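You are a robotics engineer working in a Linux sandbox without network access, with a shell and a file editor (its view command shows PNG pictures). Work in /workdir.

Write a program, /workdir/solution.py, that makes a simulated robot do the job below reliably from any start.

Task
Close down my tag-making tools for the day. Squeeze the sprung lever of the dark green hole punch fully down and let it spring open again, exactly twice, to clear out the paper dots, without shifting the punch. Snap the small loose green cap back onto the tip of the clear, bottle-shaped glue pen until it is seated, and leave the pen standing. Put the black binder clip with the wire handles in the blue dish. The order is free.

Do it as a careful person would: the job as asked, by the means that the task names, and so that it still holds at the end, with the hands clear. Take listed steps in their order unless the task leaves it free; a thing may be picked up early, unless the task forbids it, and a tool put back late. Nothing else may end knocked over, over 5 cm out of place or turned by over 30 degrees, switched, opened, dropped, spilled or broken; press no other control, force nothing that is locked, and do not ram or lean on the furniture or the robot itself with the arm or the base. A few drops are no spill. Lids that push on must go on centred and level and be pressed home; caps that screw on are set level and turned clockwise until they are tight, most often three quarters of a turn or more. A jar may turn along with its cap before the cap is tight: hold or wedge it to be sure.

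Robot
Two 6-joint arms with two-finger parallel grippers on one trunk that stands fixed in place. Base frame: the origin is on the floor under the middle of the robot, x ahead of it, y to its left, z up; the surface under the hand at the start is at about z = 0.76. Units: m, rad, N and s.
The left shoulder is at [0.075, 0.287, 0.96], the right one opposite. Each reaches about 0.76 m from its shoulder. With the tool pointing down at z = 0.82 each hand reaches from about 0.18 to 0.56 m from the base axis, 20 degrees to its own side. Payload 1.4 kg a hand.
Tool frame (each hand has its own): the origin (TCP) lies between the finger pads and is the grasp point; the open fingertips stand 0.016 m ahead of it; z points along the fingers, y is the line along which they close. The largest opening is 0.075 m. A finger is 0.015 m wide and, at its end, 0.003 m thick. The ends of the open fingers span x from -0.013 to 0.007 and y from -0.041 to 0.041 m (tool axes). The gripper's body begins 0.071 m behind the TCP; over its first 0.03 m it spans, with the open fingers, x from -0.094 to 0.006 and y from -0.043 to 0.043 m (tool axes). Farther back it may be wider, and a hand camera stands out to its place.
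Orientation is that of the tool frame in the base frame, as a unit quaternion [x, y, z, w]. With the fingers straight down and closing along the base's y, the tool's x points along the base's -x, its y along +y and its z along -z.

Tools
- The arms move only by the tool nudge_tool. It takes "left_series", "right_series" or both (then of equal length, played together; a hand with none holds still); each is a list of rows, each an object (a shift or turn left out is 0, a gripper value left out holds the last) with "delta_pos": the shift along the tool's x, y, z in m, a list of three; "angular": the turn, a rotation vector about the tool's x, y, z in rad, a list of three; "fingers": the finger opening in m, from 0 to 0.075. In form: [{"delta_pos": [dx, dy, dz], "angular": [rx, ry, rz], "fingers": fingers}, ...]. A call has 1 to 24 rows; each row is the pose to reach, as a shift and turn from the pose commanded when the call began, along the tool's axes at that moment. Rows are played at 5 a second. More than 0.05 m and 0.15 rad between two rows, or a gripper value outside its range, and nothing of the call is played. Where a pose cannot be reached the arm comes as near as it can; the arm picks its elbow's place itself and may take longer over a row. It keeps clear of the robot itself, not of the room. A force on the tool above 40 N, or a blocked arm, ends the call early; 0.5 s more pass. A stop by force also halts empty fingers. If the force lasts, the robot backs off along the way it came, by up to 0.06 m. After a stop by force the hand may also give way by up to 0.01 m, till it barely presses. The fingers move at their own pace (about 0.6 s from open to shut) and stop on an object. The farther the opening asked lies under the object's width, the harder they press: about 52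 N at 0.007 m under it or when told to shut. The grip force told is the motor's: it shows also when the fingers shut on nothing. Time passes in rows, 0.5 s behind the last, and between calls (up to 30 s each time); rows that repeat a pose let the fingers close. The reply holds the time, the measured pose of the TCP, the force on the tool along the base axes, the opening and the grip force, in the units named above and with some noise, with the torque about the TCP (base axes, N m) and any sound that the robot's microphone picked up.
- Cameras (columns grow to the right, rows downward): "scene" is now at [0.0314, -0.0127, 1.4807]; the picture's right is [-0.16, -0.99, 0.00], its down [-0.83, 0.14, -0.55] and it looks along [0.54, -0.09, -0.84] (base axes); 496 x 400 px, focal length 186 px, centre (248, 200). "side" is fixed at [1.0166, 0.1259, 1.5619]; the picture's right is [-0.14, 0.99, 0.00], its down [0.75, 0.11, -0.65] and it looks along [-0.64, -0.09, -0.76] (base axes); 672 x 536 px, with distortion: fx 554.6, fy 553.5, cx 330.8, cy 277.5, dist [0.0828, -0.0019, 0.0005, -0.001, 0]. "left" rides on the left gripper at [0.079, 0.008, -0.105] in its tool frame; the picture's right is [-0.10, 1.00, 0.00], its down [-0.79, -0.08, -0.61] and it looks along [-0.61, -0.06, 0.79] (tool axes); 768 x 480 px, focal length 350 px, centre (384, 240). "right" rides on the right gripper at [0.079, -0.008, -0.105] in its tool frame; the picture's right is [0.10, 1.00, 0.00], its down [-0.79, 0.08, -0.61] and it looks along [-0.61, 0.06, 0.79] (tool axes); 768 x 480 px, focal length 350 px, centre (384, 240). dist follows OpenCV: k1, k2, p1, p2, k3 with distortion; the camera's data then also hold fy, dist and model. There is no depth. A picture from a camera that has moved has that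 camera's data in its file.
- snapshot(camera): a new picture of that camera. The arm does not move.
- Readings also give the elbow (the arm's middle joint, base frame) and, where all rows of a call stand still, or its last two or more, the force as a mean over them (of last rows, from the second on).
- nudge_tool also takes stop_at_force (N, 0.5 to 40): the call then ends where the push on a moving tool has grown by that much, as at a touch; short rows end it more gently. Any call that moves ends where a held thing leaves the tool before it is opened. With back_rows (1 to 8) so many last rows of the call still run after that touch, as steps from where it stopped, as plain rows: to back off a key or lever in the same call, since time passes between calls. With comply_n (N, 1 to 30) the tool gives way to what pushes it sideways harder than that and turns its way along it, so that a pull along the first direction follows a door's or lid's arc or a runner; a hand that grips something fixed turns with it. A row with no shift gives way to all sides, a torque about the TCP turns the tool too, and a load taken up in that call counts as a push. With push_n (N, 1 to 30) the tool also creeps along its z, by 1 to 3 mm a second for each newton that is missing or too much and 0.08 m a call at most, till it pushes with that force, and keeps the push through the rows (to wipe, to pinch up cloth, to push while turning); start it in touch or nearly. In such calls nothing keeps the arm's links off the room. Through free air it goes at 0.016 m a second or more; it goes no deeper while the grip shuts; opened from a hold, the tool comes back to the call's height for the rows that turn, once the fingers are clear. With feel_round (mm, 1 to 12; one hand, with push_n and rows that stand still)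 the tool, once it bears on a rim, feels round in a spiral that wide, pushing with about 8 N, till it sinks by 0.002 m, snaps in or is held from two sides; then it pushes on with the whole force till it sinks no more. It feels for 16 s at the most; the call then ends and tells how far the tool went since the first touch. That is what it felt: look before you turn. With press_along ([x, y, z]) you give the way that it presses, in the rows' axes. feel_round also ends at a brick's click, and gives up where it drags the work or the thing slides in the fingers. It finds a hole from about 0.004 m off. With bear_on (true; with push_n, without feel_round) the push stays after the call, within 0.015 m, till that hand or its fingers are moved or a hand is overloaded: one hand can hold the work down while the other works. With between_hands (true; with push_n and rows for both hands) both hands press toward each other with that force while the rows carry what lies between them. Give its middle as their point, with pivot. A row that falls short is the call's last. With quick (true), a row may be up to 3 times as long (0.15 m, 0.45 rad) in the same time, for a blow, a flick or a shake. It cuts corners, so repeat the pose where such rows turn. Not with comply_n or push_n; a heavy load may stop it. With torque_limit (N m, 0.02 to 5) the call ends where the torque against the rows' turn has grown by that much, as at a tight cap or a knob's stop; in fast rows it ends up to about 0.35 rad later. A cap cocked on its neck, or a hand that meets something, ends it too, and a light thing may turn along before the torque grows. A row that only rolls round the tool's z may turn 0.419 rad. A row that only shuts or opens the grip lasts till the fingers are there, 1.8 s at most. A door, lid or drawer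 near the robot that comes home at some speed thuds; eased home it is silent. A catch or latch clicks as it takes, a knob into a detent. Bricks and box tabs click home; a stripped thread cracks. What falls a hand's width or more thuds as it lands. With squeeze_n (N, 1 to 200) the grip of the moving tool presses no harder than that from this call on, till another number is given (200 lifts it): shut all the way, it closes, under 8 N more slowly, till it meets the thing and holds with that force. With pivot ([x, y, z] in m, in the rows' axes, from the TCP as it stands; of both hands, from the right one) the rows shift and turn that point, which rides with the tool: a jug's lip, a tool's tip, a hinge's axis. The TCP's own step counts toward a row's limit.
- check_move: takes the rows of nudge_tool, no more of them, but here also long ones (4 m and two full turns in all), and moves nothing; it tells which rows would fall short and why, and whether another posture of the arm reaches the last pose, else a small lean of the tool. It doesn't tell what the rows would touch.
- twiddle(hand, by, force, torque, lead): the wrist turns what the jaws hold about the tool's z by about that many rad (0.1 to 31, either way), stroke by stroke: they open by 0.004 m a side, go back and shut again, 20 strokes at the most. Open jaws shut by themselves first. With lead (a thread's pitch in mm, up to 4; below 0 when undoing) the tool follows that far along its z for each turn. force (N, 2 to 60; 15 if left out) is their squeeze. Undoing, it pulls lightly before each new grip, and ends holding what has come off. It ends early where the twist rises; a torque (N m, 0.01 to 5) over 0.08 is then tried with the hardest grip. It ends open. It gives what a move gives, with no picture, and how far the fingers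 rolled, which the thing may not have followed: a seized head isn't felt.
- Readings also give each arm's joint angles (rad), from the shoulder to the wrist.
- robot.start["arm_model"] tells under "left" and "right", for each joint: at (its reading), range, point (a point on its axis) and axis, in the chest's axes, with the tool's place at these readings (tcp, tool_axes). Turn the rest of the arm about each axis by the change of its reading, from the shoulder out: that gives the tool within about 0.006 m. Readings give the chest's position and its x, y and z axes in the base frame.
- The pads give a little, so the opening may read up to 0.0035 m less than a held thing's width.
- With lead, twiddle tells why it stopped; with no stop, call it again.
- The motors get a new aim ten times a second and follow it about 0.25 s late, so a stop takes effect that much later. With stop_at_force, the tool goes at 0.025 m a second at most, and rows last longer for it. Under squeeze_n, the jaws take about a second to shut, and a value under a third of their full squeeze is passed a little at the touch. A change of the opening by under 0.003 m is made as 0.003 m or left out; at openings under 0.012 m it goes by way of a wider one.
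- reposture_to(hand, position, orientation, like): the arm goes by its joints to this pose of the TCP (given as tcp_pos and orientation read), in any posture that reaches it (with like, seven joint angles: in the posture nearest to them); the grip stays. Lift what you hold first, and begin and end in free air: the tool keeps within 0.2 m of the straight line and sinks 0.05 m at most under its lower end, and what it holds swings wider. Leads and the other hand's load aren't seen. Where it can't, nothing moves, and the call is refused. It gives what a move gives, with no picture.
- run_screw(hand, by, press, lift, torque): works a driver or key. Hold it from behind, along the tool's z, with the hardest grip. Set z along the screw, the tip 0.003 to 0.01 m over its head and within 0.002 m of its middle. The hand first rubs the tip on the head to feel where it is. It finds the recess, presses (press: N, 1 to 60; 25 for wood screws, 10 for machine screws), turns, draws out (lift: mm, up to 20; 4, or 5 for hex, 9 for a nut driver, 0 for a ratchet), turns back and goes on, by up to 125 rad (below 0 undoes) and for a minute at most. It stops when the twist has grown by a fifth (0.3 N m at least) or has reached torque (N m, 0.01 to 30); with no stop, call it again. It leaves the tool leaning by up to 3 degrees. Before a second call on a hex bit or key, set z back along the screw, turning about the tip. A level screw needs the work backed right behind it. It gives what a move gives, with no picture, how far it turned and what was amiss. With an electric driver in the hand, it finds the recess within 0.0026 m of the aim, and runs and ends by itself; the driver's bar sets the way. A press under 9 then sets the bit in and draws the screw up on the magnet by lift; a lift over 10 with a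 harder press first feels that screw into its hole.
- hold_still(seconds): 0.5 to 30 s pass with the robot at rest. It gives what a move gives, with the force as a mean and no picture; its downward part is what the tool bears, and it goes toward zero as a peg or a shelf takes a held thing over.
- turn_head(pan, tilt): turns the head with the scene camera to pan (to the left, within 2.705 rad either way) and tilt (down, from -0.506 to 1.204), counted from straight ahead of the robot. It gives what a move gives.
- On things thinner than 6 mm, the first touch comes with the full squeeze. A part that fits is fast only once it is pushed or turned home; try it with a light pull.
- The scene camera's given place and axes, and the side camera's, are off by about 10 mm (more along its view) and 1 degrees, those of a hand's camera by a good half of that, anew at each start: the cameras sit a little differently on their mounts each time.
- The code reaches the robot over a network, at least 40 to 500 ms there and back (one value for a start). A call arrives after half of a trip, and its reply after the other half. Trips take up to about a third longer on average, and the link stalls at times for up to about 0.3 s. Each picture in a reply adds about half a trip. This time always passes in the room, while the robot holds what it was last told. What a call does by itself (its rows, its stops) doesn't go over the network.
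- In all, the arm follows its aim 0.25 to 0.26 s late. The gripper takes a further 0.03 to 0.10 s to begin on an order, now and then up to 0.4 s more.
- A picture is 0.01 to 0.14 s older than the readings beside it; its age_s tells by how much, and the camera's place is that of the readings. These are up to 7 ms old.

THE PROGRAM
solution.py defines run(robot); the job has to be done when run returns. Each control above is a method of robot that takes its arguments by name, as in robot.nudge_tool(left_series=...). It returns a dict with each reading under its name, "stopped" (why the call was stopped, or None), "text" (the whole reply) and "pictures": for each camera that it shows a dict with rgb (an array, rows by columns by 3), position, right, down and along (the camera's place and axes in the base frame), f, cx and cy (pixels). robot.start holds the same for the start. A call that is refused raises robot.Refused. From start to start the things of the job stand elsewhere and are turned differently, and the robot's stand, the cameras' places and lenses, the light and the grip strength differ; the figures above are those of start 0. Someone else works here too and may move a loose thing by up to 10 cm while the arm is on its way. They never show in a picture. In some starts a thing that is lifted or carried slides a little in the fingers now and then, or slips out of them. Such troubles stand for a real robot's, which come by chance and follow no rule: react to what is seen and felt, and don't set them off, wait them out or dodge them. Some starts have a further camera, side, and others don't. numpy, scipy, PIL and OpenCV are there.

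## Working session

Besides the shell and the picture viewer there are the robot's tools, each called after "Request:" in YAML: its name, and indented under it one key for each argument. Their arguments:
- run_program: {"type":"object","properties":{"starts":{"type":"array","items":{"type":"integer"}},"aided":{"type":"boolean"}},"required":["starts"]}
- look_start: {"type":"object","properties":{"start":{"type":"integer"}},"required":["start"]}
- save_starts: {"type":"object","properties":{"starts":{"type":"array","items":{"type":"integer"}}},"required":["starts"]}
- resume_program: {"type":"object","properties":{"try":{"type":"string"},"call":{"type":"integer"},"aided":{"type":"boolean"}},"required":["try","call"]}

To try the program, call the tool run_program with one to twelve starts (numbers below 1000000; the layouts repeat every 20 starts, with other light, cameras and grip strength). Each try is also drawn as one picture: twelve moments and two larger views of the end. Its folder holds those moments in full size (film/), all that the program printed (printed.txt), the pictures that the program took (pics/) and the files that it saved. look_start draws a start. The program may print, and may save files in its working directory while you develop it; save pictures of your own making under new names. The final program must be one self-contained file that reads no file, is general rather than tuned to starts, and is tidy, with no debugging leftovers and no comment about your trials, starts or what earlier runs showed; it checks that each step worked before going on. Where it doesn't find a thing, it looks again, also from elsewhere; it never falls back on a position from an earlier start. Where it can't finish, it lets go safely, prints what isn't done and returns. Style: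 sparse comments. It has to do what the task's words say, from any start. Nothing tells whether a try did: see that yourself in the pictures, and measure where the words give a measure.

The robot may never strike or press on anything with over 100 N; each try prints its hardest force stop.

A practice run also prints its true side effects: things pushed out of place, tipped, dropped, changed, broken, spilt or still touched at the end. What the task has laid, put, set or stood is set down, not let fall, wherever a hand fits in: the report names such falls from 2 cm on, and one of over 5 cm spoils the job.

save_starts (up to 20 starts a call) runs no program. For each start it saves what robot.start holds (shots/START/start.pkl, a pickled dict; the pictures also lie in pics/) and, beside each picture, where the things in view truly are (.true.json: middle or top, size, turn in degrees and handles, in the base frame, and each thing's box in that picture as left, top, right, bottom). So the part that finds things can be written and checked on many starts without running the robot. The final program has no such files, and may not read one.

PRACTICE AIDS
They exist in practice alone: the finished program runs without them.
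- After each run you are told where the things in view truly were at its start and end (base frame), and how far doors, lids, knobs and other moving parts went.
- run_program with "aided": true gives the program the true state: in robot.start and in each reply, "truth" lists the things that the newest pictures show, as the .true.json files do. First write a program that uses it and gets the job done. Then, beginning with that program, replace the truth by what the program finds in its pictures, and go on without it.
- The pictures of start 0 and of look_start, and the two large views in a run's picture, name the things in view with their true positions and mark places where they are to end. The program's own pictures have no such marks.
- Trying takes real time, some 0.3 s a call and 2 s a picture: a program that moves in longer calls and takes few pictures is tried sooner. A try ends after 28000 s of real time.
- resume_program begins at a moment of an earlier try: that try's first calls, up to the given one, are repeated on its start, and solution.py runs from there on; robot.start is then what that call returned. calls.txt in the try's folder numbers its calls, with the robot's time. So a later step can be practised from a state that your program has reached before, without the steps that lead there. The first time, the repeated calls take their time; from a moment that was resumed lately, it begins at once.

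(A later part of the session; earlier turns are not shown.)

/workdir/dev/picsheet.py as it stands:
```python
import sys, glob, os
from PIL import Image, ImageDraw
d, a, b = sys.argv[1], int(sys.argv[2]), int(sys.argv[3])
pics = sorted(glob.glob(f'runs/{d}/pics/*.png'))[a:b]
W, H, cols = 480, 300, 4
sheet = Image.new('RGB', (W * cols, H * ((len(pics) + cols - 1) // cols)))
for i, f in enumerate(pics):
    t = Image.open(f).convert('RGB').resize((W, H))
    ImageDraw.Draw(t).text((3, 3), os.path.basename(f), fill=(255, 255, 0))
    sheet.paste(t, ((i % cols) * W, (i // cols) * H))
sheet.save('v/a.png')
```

View /workdir/v/a.png

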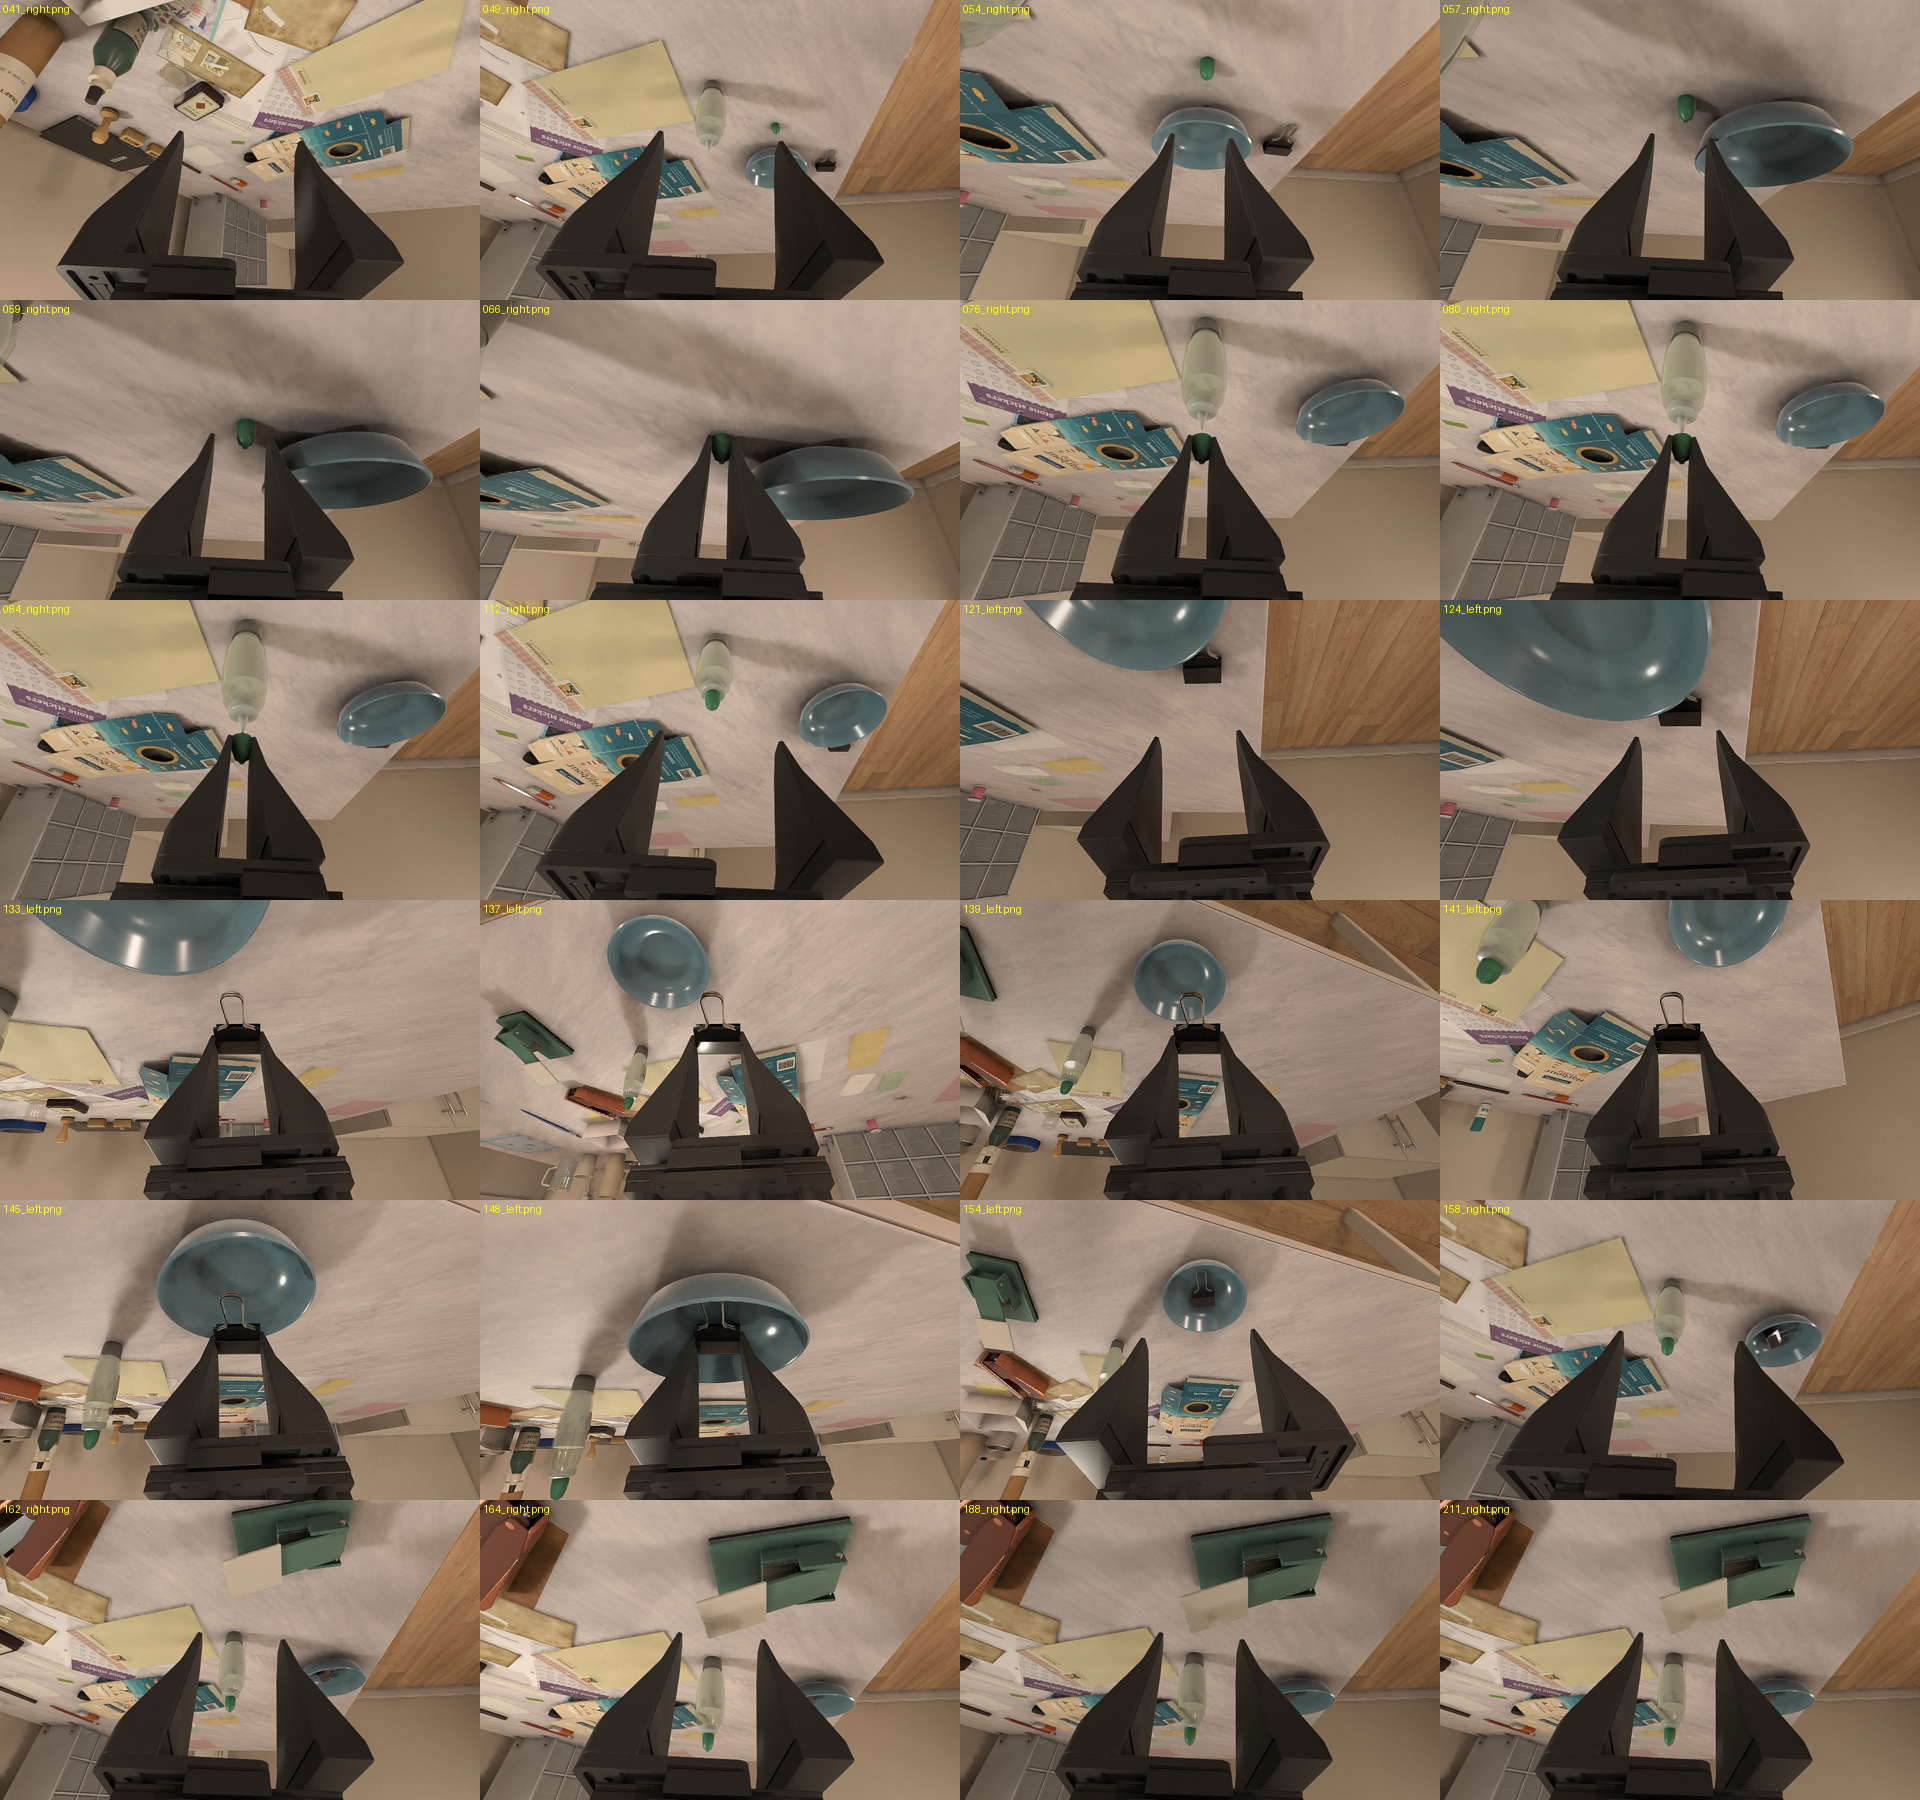

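```bash
cd /workdir && python3 dev/picsheet.py 051_start7447 19 39; sed -n 60,130p runs/051_start7447/calls.txt | tr '\n' ';'
```

```text
60 92.6 s nudge_tool;61 93.9 s nudge_tool;62 95.0 s nudge_tool;63 95.1 s snapshot;64 96.8 s nudge_tool;65 98.9 s nudge_tool;66 101.0 s nudge_tool;67 102.5 s nudge_tool;68 103.6 s nudge_tool;69 104.7 s nudge_tool;70 106.4 s nudge_tool;71 108.1 s nudge_tool;72 110.6 s nudge_tool;73 112.7 s nudge_tool;74 112.8 s snapshot;75 115.5 s nudge_tool;76 115.7 s snapshot;77 118.7 s nudge_tool;78 118.9 s snapshot;79 120.0 s check_move;80 120.2 s check_move;81 120.5 s check_move;82 120.8 s check_move;83 121.0 s check_move;84 121.2 s check_move;85 121.4 s check_move;86 121.6 s check_move;87 123.9 s nudge_tool;88 124.0 s snapshot;89 127.0 s nudge_tool;90 129.1 s nudge_tool;91 130.2 s nudge_tool;92 130.3 s snapshot;93 132.7 s nudge_tool;94 132.9 s snapshot;95 134.7 s nudge_tool;96 134.8 s snapshot;97 136.4 s nudge_tool;98 137.5 s nudge_tool;99 138.6 s nudge_tool;100 139.7 s nudge_tool;101 140.8 s nudge_tool;102 141.9 s nudge_tool;103 145.0 s nudge_tool;104 145.2 s snapshot;105 147.3 s nudge_tool;106 147.5 s check_move;107 149.4 s nudge_tool;108 150.7 s nudge_tool;109 152.4 s hold_still;110 153.5 s nudge_tool;111 155.2 s hold_still;112 160.1 s nudge_tool;113 164.4 s nudge_tool;114 164.6 s snapshot;115 167.3 s nudge_tool;116 167.5 s snapshot;117 170.6 s nudge_tool;118 170.8 s snapshot;119 176.1 s nudge_tool;120 176.3 s check_move;121 180.9 s nudge_tool;122 181.1 s snapshot;123 184.9 s nudge_tool;124 186.8 s nudge_tool;125 187.8 s nudge_tool;126 188.0 s snapshot;127 189.9 s nudge_tool;128 190.1 s snapshot;129 191.7 s nudge_tool;130 193.0 s nudge_tool;
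```

View /workdir/v/a.png

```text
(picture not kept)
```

```bash
cd /workdir && cat src/e_job.py | sed -n 1,215p
```

```text
# ---------------------------------------------------------------- the job

# Where a hand looks from: heading towards the other arm, radius, height, lean, twist.
SWEEP = [(0.75, 0.27, 0.23, 0.0, 0.0), (1.0, 0.33, 0.2, 0.15, -0.45), (0.95, 0.46, 0.19, 0.45, 0.1),
         (0.6, 0.47, 0.19, 0.5, 0.5), (0.5, 0.36, 0.21, 0.15, 0.55), (0.3, 0.38, 0.22, 0.3, -0.1),
         (0.25, 0.5, 0.19, 0.5, -0.3), (-0.1, 0.47, 0.2, 0.4, 0.3)]
TWISTS = (0, -0.3, 0.3, -0.6, 0.6, -0.9, 0.9, -1.25, 1.25)
PINCH = 0.0055
SHORT = 0.0013  # a sinking hand holds the cap this much short of its aim
TRAVEL = np.radians(22)


@lru_cache
def skin(width):
    """Points on and in the fingers, and on and in the rest of a hand."""
    t = np.linspace(0, 1, 8)[:, None, None]
    i, j = np.triu_indices(8, 1)
    parts = [(part[i] + t * (part[j] - part[i])).reshape(-1, 3) for part in gripper(width)]
    return np.vstack(parts[:2]), np.vstack(parts[2:])


def lean_of(R):
    return np.arctan2(-R[2, 0], -R[2, 2])


class Job:
    def __init__(self, robot):
        self.rig = Rig(robot)
        self.arms = list(self.rig.arms.values())
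        self.places, self.last, self.trusted = {}, {}, set()
        self.carried, self.shifted, self.misses, self.strokes = None, False, 0, 0

    # ------------------------------------------------------------ looking

    def sweep(self, arm):
        self.take_up(arm)
        views = []
        for inward, radius, height, lean, twist in SWEEP:
            heading = -arm.side * inward
            R = attitude(heading - arm.side * twist, lean)
            arm.travel(spot(arm.foot + radius * flat(heading), height), R)
            views.append(self.rig.look(arm))
        return views

    def survey(self):
        survey = self.rig.survey
        for arm in self.arms:
            self.sweep(arm)
            survey.measure_tips(arm.hand, arm.read("width"))
        survey.polish()
        for view in survey.views:
            self.rig.mask(view)
        note("links", [v.links for v in survey.views], [b.tips is not None for b in survey.bodies.values()])  #D
        for thing in (CAP, PEN, PUNCH, CLIP, DISH):
            self.spot_in(thing, survey.views)

    def surveyed(self):
        return any(view.pinned for view in self.rig.survey.views)

    def forget(self, thing):
        self.places = {shape: place for shape, place in self.places.items() if shape.name != thing.name}
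        self.trusted &= set(self.places)

    def spot_in(self, thing, views):
        """Finds a thing in these views, however it lies."""
        self.forget(thing)
        found = [(*shape.find(views), shape) for shape in SHAPES if shape.name == thing.name]
        _, place, shape = max(found, key=lambda f: f[0] * (f[1] is not None))
        note("find", thing.name, SHAPES.index(shape), [round(f[0], 2) for f in found], place)  #D
        if place is None:
            return False
        self.places[shape] = self.last[thing.name] = pen_axis(views, place)[0] if shape is PEN else place
        return True

    def view_of(self, arm, place, height=0.0, twist=0.0):
        """A picture of a place, from above everything."""
        heading = arm.heading(place)
        target = spot(arm.foot + np.clip(arm.distance(place), 0.26, 0.85) * flat(heading), height)
        for turned in heading + twist * np.array([1, 0.5, 0]):
            for slant, back in ((0.6, 0.3), (0.75, 0.33), (0.9, 0.38), (1.05, 0.46), (0.42, 0.3), (0.2, 0.3)):
                R = attitude(turned, slant - 0.37)
                p = target - (back - height) * (flat(turned) * np.sin(slant) - UP * np.cos(slant)) - R @ arm.body.lens
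                p[2] = max(p[2], HIGH + 0.018)
                if arm.reaches(p, R):
                    self.take_up(arm).travel(p, R)
                    return self.rig.look(arm)
        raise Trouble("a place is out of the hand's sight")

    def handiest(self, place):
        """The arm to look at a place with: the one that is at work, if it holds something."""
        return min(self.arms, key=lambda arm: abs(arm.distance(place) - 0.45) - bool(arm.held))

    def take_up(self, arm):
        self.rig.other(arm).park()
        return arm

    def seek(self, thing):
        """Looks for a thing round its last place, then all over the table."""
        last = self.last.get(thing.name, np.array([0.45, 0, 0]))
        arm = self.handiest(last)
        views = [self.view_of(arm, last + shift * flat(arm.heading(last)), twist=twist)
                 for shift, twist in ((0, -0.6), (-0.06, 0), (0.04, 0.6))]
        for further in ([arm] if arm.held else [arm, self.rig.other(arm)]) + [None]:
            if self.spot_in(thing, views):
                return
            if further:
                views += self.sweep(further)
        raise Trouble(f"the {thing.name} is nowhere to be seen")

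    def shape_of(self, thing):
        """The shape that a thing has as it lies now."""
        if not any(shape.name == thing.name for shape in self.places):
            self.seek(thing)
        return next(shape for shape in self.places if shape.name == thing.name)

    def place_of(self, thing):
        shape = self.shape_of(thing)
        return self.places[shape]

    def still_there(self, shape, view):
        """False if the picture shows that a thing has left its place."""
        last = self.places[shape]
        before, seen = shape.judge([view], last)
        if shape in self.trusted or seen < 0.1:
            note("  BLIND", shape.name)  #D
            return True
        place = shape.fit([view], last)
        score = shape.judge([view], place)[0]
        note("  check", shape.name, round(score, 2), round(seen, 2), ((place - last) * 1000).round(1), round(before, 2))  #D
        return score > 0.8 * shape.enough and (shape.alike(place, last) or before > 0.75 * score)

    def has_moved(self, shape):
        """Finds a thing anew after a doubtful picture. If it has stayed put, such pictures no longer count."""
        before = self.places[shape]
        self.seek(shape)
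        if shape in self.places and shape.alike(self.places[shape], before):
            self.trusted.add(shape)
            return False
        return True

    def give_up(self, why, *shapes):
        """Ends a step that cannot be planned, unless a new look shows one of these things elsewhere."""
        raise (Again if any(self.has_moved(shape) for shape in shapes) else Trouble)(why)

    def expect(self, shape, arm):
        """A picture that shows a thing in its place."""
        view = self.rig.look(arm)
        if not self.still_there(shape, view):
            self.has_moved(shape)
            raise Again(f"the {shape.name} did not show in its place")
        return view

    def mind_pen(self, arm, p):
        """Makes sure of the pen's place before the hand comes down near it."""
        if PEN in self.places and norm(self.places[PEN][:2] - p[:2]) < 0.24:
            if not self.still_there(PEN, self.view_of(arm, self.places[PEN])) and self.has_moved(PEN):
                raise Again("the glue pen was moved")
        self.take_up(arm)

    # ------------------------------------------------------------ planning

    def room(self, arm, poses, width, spare):
        """How near the hand, with its camera's line of sight, comes to the table and to other things."""
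        fingers, rest = skin(width)
        whole = np.vstack([rest, fingers, np.linspace(arm.body.lens, TIP, 12), arm.cargo])
        least = 1.0
        for p, R, *_ in poses:
            points = p + whole @ R.T
            least = min(least, points[:len(rest), 2].min() - TABLE)
            for shape, place in self.places.items():
                near = points[:len(rest)] if shape is spare else points
                for along, radius, height in shape.bulk:
                    out = np.linalg.norm(near[:, :2] - place[:2] - along * flat(place[2])[:2], axis=1) - radius
                    least = min(least, np.hypot(np.maximum(out, 0), np.maximum(near[:, 2] - TABLE - height, 0)).min())
        return least

    def stance(self, arm, options, width, spare, limit=np.inf, force=5):
        """Of (cost, p, R, ...) poses, the cheapest that the hand can come down to and press with this force."""
        best = None
        for cost, p, R, *more in sorted(options, key=lambda option: option[0]):
            if cost >= limit:
                break
            room = self.room(arm, [(p, R)], width, spare)
            if room < 0.005 or cost + 60 * max(0.025 - room, 0) >= limit:
                continue
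            q, miss = arm.joints(p, R, 0.06)
            if miss > 5e-4 or not arm.reaches(p + 0.02 * UP, R):
                continue
            cost += 0.6 * (not arm.reaches(p + 0.015 * flat(arm.heading(p)), R))
            room = min(room, self.room(arm, map(arm.body.tool, arm.ascent(q)), width, spare))
            cost += 60 * max(0.025 - room, 0)
            if room > 0.005 and cost < limit and (not force or self.take_up(arm).allowed(q, force)):
                best, limit = (cost, p, R, *more), cost
        return best

    @staticmethod
    def twists(arm, target, lean, point, twists=TWISTS):
        """Poses of one lean that bring a point of the tool to the target."""
        for twist in twists:
            R = attitude(arm.heading(target) + twist, lean)
            yield 0.6 * abs(twist), target - R @ point, R

    def free_spots(self, near, distances, radius):
        """Bare bits of table round a place, clear of all things that aren't at that place."""
        ring = radius * np.vstack([CIRCLE, CIRCLE / 2])
        others = [(spot(place) + along * flat(place[2]), size) for shape, place in self.places.items()
                  for along, size, _ in shape.bulk if norm(place[:2] - near[:2]) > 0.01]
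        for distance in distances:
            for angle in np.arange(12 if distance else 1) * np.pi / 6:
                p = spot(near) + distance * flat(angle)
                if all(norm(p - middle) > size + radius for middle, size in others):
                    if any(view.bareness(p + ring) > 0.9 for view in self.rig.survey.views):
                        yield p

    # ------------------------------------------------------------ taking up and putting back
```

```bash
cd /workdir && sed -n 215,560p src/e_job.py | grep -n "#D" | cut -c1-220; sed -n 1389,1517p solution.py; cat build.sh; cat dev/rec.py; cat dev/caponly.py
```

```text
47:        note("plan cap", best[0], best[1].hand, best[2][:, 2])  #D
81:        note("  held", round(score(shift), 2), (shift * 1000).round(1), arm.read("width"), round(score(still), 2))  #D
111:            note("  axis", round(plain, 2), (seen - pen) * 1000)  #D
118:            note("  off", round(off * 1000, 1))  #D
129:            note("  lower", (off * 1000).round(1), ((arm.aim - arm.q()) * 1000).round(1))  #D
147:            note("  press", round(force, 1), (off * 1000).round(1), arm.read("force"), round(arm.push(rim), 1), ((arm.q() - q0) * 1000).round(1))  #D
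159:        note("  press eased", ((arm.pose(rim)[0] - axis) * 1000).round(1), arm.read("force"))  #D
178:            note("NOSNAP", self.misses)  #D
202:            note("plan shift", arm.hand, shift)  #D
231:                note("plan stand", arm.hand, end, before, after, put[0], put[1])  #D
246:        note("  capped", round(score, 2), round(seen, 2), ((place - last) * 1000).round(1))  #D
321:        note("  clip width", width)  #D
338:            note("  low")  #D
    def plan_clip(self, limit=np.inf, force=5):
        """How to take the clip by its two ends, best with the lean that it takes to reach the dish."""
        clip, options = self.places[CLIP], []
        arm = min(self.arms, key=lambda arm: arm.distance(self.places[DISH]))
        needed = np.interp(arm.distance(self.places[DISH]), (0.47, 0.66), (0, 0.8))
        leans = (0.45, 0.35, 0.2, 0.05, -0.15, -0.35, 0.55, 0.65, 0.75, 0.82)
        for end, skew, lean, bank in product((0, np.pi), np.arange(-5, 6) * 0.15, leans, (0, -0.1, 0.1, -0.2, 0.2)):
            heading = clip[2] + end + skew
            twist = abs(wrap(heading - arm.heading(clip)))
            if twist < 2.1:
                R = turn(bank * flat(heading)) @ attitude(heading, lean)
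                target = spot(clip, 0.006 + 0.016 * abs(bank)) - 0.001 * flat(clip[2])
                cost = 2 * abs(skew) + 2 * skew ** 2 + 4 * abs(bank) + abs(lean - 0.45) + 2 * max(needed - lean, 0)
                options.append((cost + 0.2 * twist, target - R @ TIP, R, arm))
        return self.stance(arm, options, 0.055, CLIP, limit, force)

    def plan_shift(self, arm, R):
        """A small shift of the pen, the only one that it gets, to make room for taking the clip."""
        pen, clip, best = self.places[PEN], spot(self.places[CLIP]), (np.inf, None)
        spots = [] if self.shifted else self.free_spots(pen, [0.036], 0.018)
        for free in sorted(spots, key=lambda free: -norm(free - clip))[:4]:
            self.places[PEN] = free * [1, 1, 0]
            pick = arm.reaches(free + COLLAR * UP - R @ TIP, R) and self.plan_clip(best[0], force=0)
            best = (pick[0], free - spot(pen)) if pick else best
        self.places[PEN] = pen
        return best[1]

    def shift_pen(self):
        """Takes the capped pen out of the way of the hand that goes for the clip."""
        if CAP_ON_PEN in self.places:
            height = COLLAR + PINCH + 0.002  # fingertips that close on the collar tip the pen over
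            arm, R = self.plan_cap(spot(self.places[PEN], height), PEN)
            shift = self.plan_shift(arm, R)
            if shift is not None:
                self.close_in(arm, CAP_ON_PEN, R, height)
                return self.leave_pen(arm, shift)
        return self.give_up("no hand can get at the clip", CLIP)

    def plan_drop(self, arm, middle, lean):
        """A pose that holds the clip, whose middle is given in the tool frame, on the dish's floor."""
        dish, options = spot(self.places[DISH]), []
        leans = [new for new in lean + np.arange(-1, 9) * 0.15 if -0.2 < new < 0.8] + [0.82, 0.85, 0.88]
        for short in np.arange(5) * 0.004:
            for new in leans:
                for cost, p, R in self.twists(arm, dish - short * flat(arm.heading(dish)), new, middle):
                    points = p + arm.cargo @ R.T - dish
                    out = np.linalg.norm(points[:, :2], axis=1)
                    floor = np.interp(out, (0.022, 0.036, 0.046, 0.054), (0.004, 0.01, 0.021, 0.033))
                    cost += 1.5 * abs(new - lean) + 120 * short
                    options.append((cost, p + UP * np.max(floor - points[:, 2]), R))
        return self.stance(arm, options, 0.045, DISH)

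    def pick_clip(self, arm, p, R):
        """Takes up the clip, and gives its middle in the tool frame."""
        self.mind_pen(arm, p)
        arm.travel(p + 0.07 * UP, R, 0.055)
        for above in (0.07, 0.025):
            arm.move(p + above * UP, R)
            self.expect(CLIP, arm)
        arm.settle(p + 0.025 * UP, R, aside=0.002, up=0.005)
        arm.move(p + 0.003 * UP, R, pace=0.01)
        arm.settle(p, R, aside=0.0015, up=0.0015)
        arm.grip(GENTLE)
        width = arm.grip(FIRM)
        if not 0.026 < width < 0.04:
            self.miss(arm, CLIP, 0.055)
        (p, R), clip = arm.pose(), self.places[CLIP]
        body = R.T @ (spot(clip) - p) * [1, 0, 1]
        heading = np.arctan2(-R[0, 1], R[1, 1])
        axes = R.T @ turn(UP * (heading + np.pi * (np.cos(heading - clip[2]) < 0)))
        self.lift(arm, CLIP, body + np.vstack([CLIP.points, block(6, 12, 42, 7, 9)]) @ axes.T)
        return body + axes @ (0.008, 0, 0)

    def carry(self, arm, p, R):
        """Carries low over the table where the way is clear, else high."""
        here, facing = arm.pose()
        path = arm.line(np.r_[here[:2], max(here[2], p[2])], facing, arm.q())
        path += arm.line(p, R, path[-1])
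        poses = [arm.body.tool(q) for q in path]
        if all(pose[0][2] > p[2] - 0.002 for pose in poses) and self.room(arm, poses, 0.035, DISH) > 0.025:
            if arm.follow(path, pace=0.025):
                raise Again(f"the {arm.hand} arm was stopped on its way")
        else:
            arm.travel(p, R)

    def stow_clip(self):
        self.place_of(CLIP)
        if self.clip_stowed():
            return None
        pick = self.plan_clip()
        if pick is None:
            return self.shift_pen()
        _, p, R, arm = pick
        middle, lean = self.pick_clip(arm, p, R), lean_of(R)
        for _ in range(3):
            drop = self.plan_drop(arm, middle, lean)
            if drop is None:
                raise Trouble("the dish is out of reach")
            _, p, R = drop
            self.carry(arm, p + 0.044 * UP, R)
            if self.still_there(DISH, self.rig.look(arm)):
                arm.settle(p + 0.04 * UP, R, aside=0.004, up=0.006, tries=3)
                arm.move(p + 0.004 * UP, R, pace=0.012)
                arm.settle(p, R, aside=0.003, up=0.002, tries=3)
                if self.still_there(DISH, self.rig.look(arm)):
                    self.last[CLIP.name], self.carried = self.places[DISH], None
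                    arm.release(0.045)
                    arm.move(p + 0.05 * UP, R, pace=0.015)
                    return arm.rise()
            self.seek(DISH)
        raise Trouble("the dish is not where it was seen")

    def clip_stowed(self):
        dish = self.place_of(DISH)
        if CLIP in self.places:
            return norm(self.places[CLIP][:2] - dish[:2]) < 0.035
        arm = self.handiest(dish)
        view = self.view_of(arm, dish)
        if not self.still_there(DISH, view):
            self.seek(DISH)
            dish = self.places[DISH]
            view = self.view_of(self.handiest(dish), dish)
        inside, outline = (cv2.convexHull(np.round(view.project(spot(dish) + points)).astype(np.int32))
                           for points in (lathe((33, 52)), CLIP.points))
        mask = cv2.fillConvexPoly(np.zeros_like(view.clear), inside, 255) & view.clear
        black = np.sum(view.paints["black"][mask > 0] > 127) / cv2.contourArea(outline)
        return black > 0.12

    # ------------------------------------------------------------ the punch
#!/bin/bash
# ./build.sh final | ./build.sh [extra files]
cd /workdir
if [ "$1" = final ]; then cat src/*.py | grep -v '#D$' > solution.py; else cat src/*.py "$@" > solution.py; fi
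python3 -m py_compile solution.py


# ---- development wrapper
import pickle as _pk, time as _time, traceback as _tb
np.set_printoptions(precision=4, suppress=True, linewidth=200)
_LOG = []
def note(*a):
    with open('notes.txt', 'a') as f: print(f'[{len(_LOG)-1}]', *a, file=f)
def extra(r): return [x for x in r['text'].split('\n') if not x.startswith(('t:', 'left_', 'right_', 'chest', 'head', 'left joints', 'right joints', 'taken', 'stops so far'))]
class _Rec:
    def __init__(s, r): s.r = r; s.start = r.start; s.Refused = r.Refused; _LOG.append(('start', {}, r.start))
    def __getattr__(s, n):
        def f(**kw):
            r = getattr(s.r, n)(**kw); _LOG.append((n, kw, r))
            if extra(r) and 'every row' not in r['text']: note('REPLY', extra(r))
            if n == 'snapshot' and r.get('truth'):
                note('  TRUE', {t['name'][:6]: (t.get('middle') or t.get('centre'), t.get('size'), t.get('yaw')) for t in r['truth'] if t['name'] in ('glue pen', 'cap of the glue pen', 'binder clip', 'blue sorting dish')})
            return r
        return f
_run = run
def run(robot):
    try: _run(_Rec(robot))
    except Exception: note(_tb.format_exc()); print('CRASH', _tb.format_exc()[-300:])
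    finally: _pk.dump(_LOG, open('log.pkl', 'wb'))


Job.clip_stowed = lambda s: True
Job.punched = lambda s: True
```

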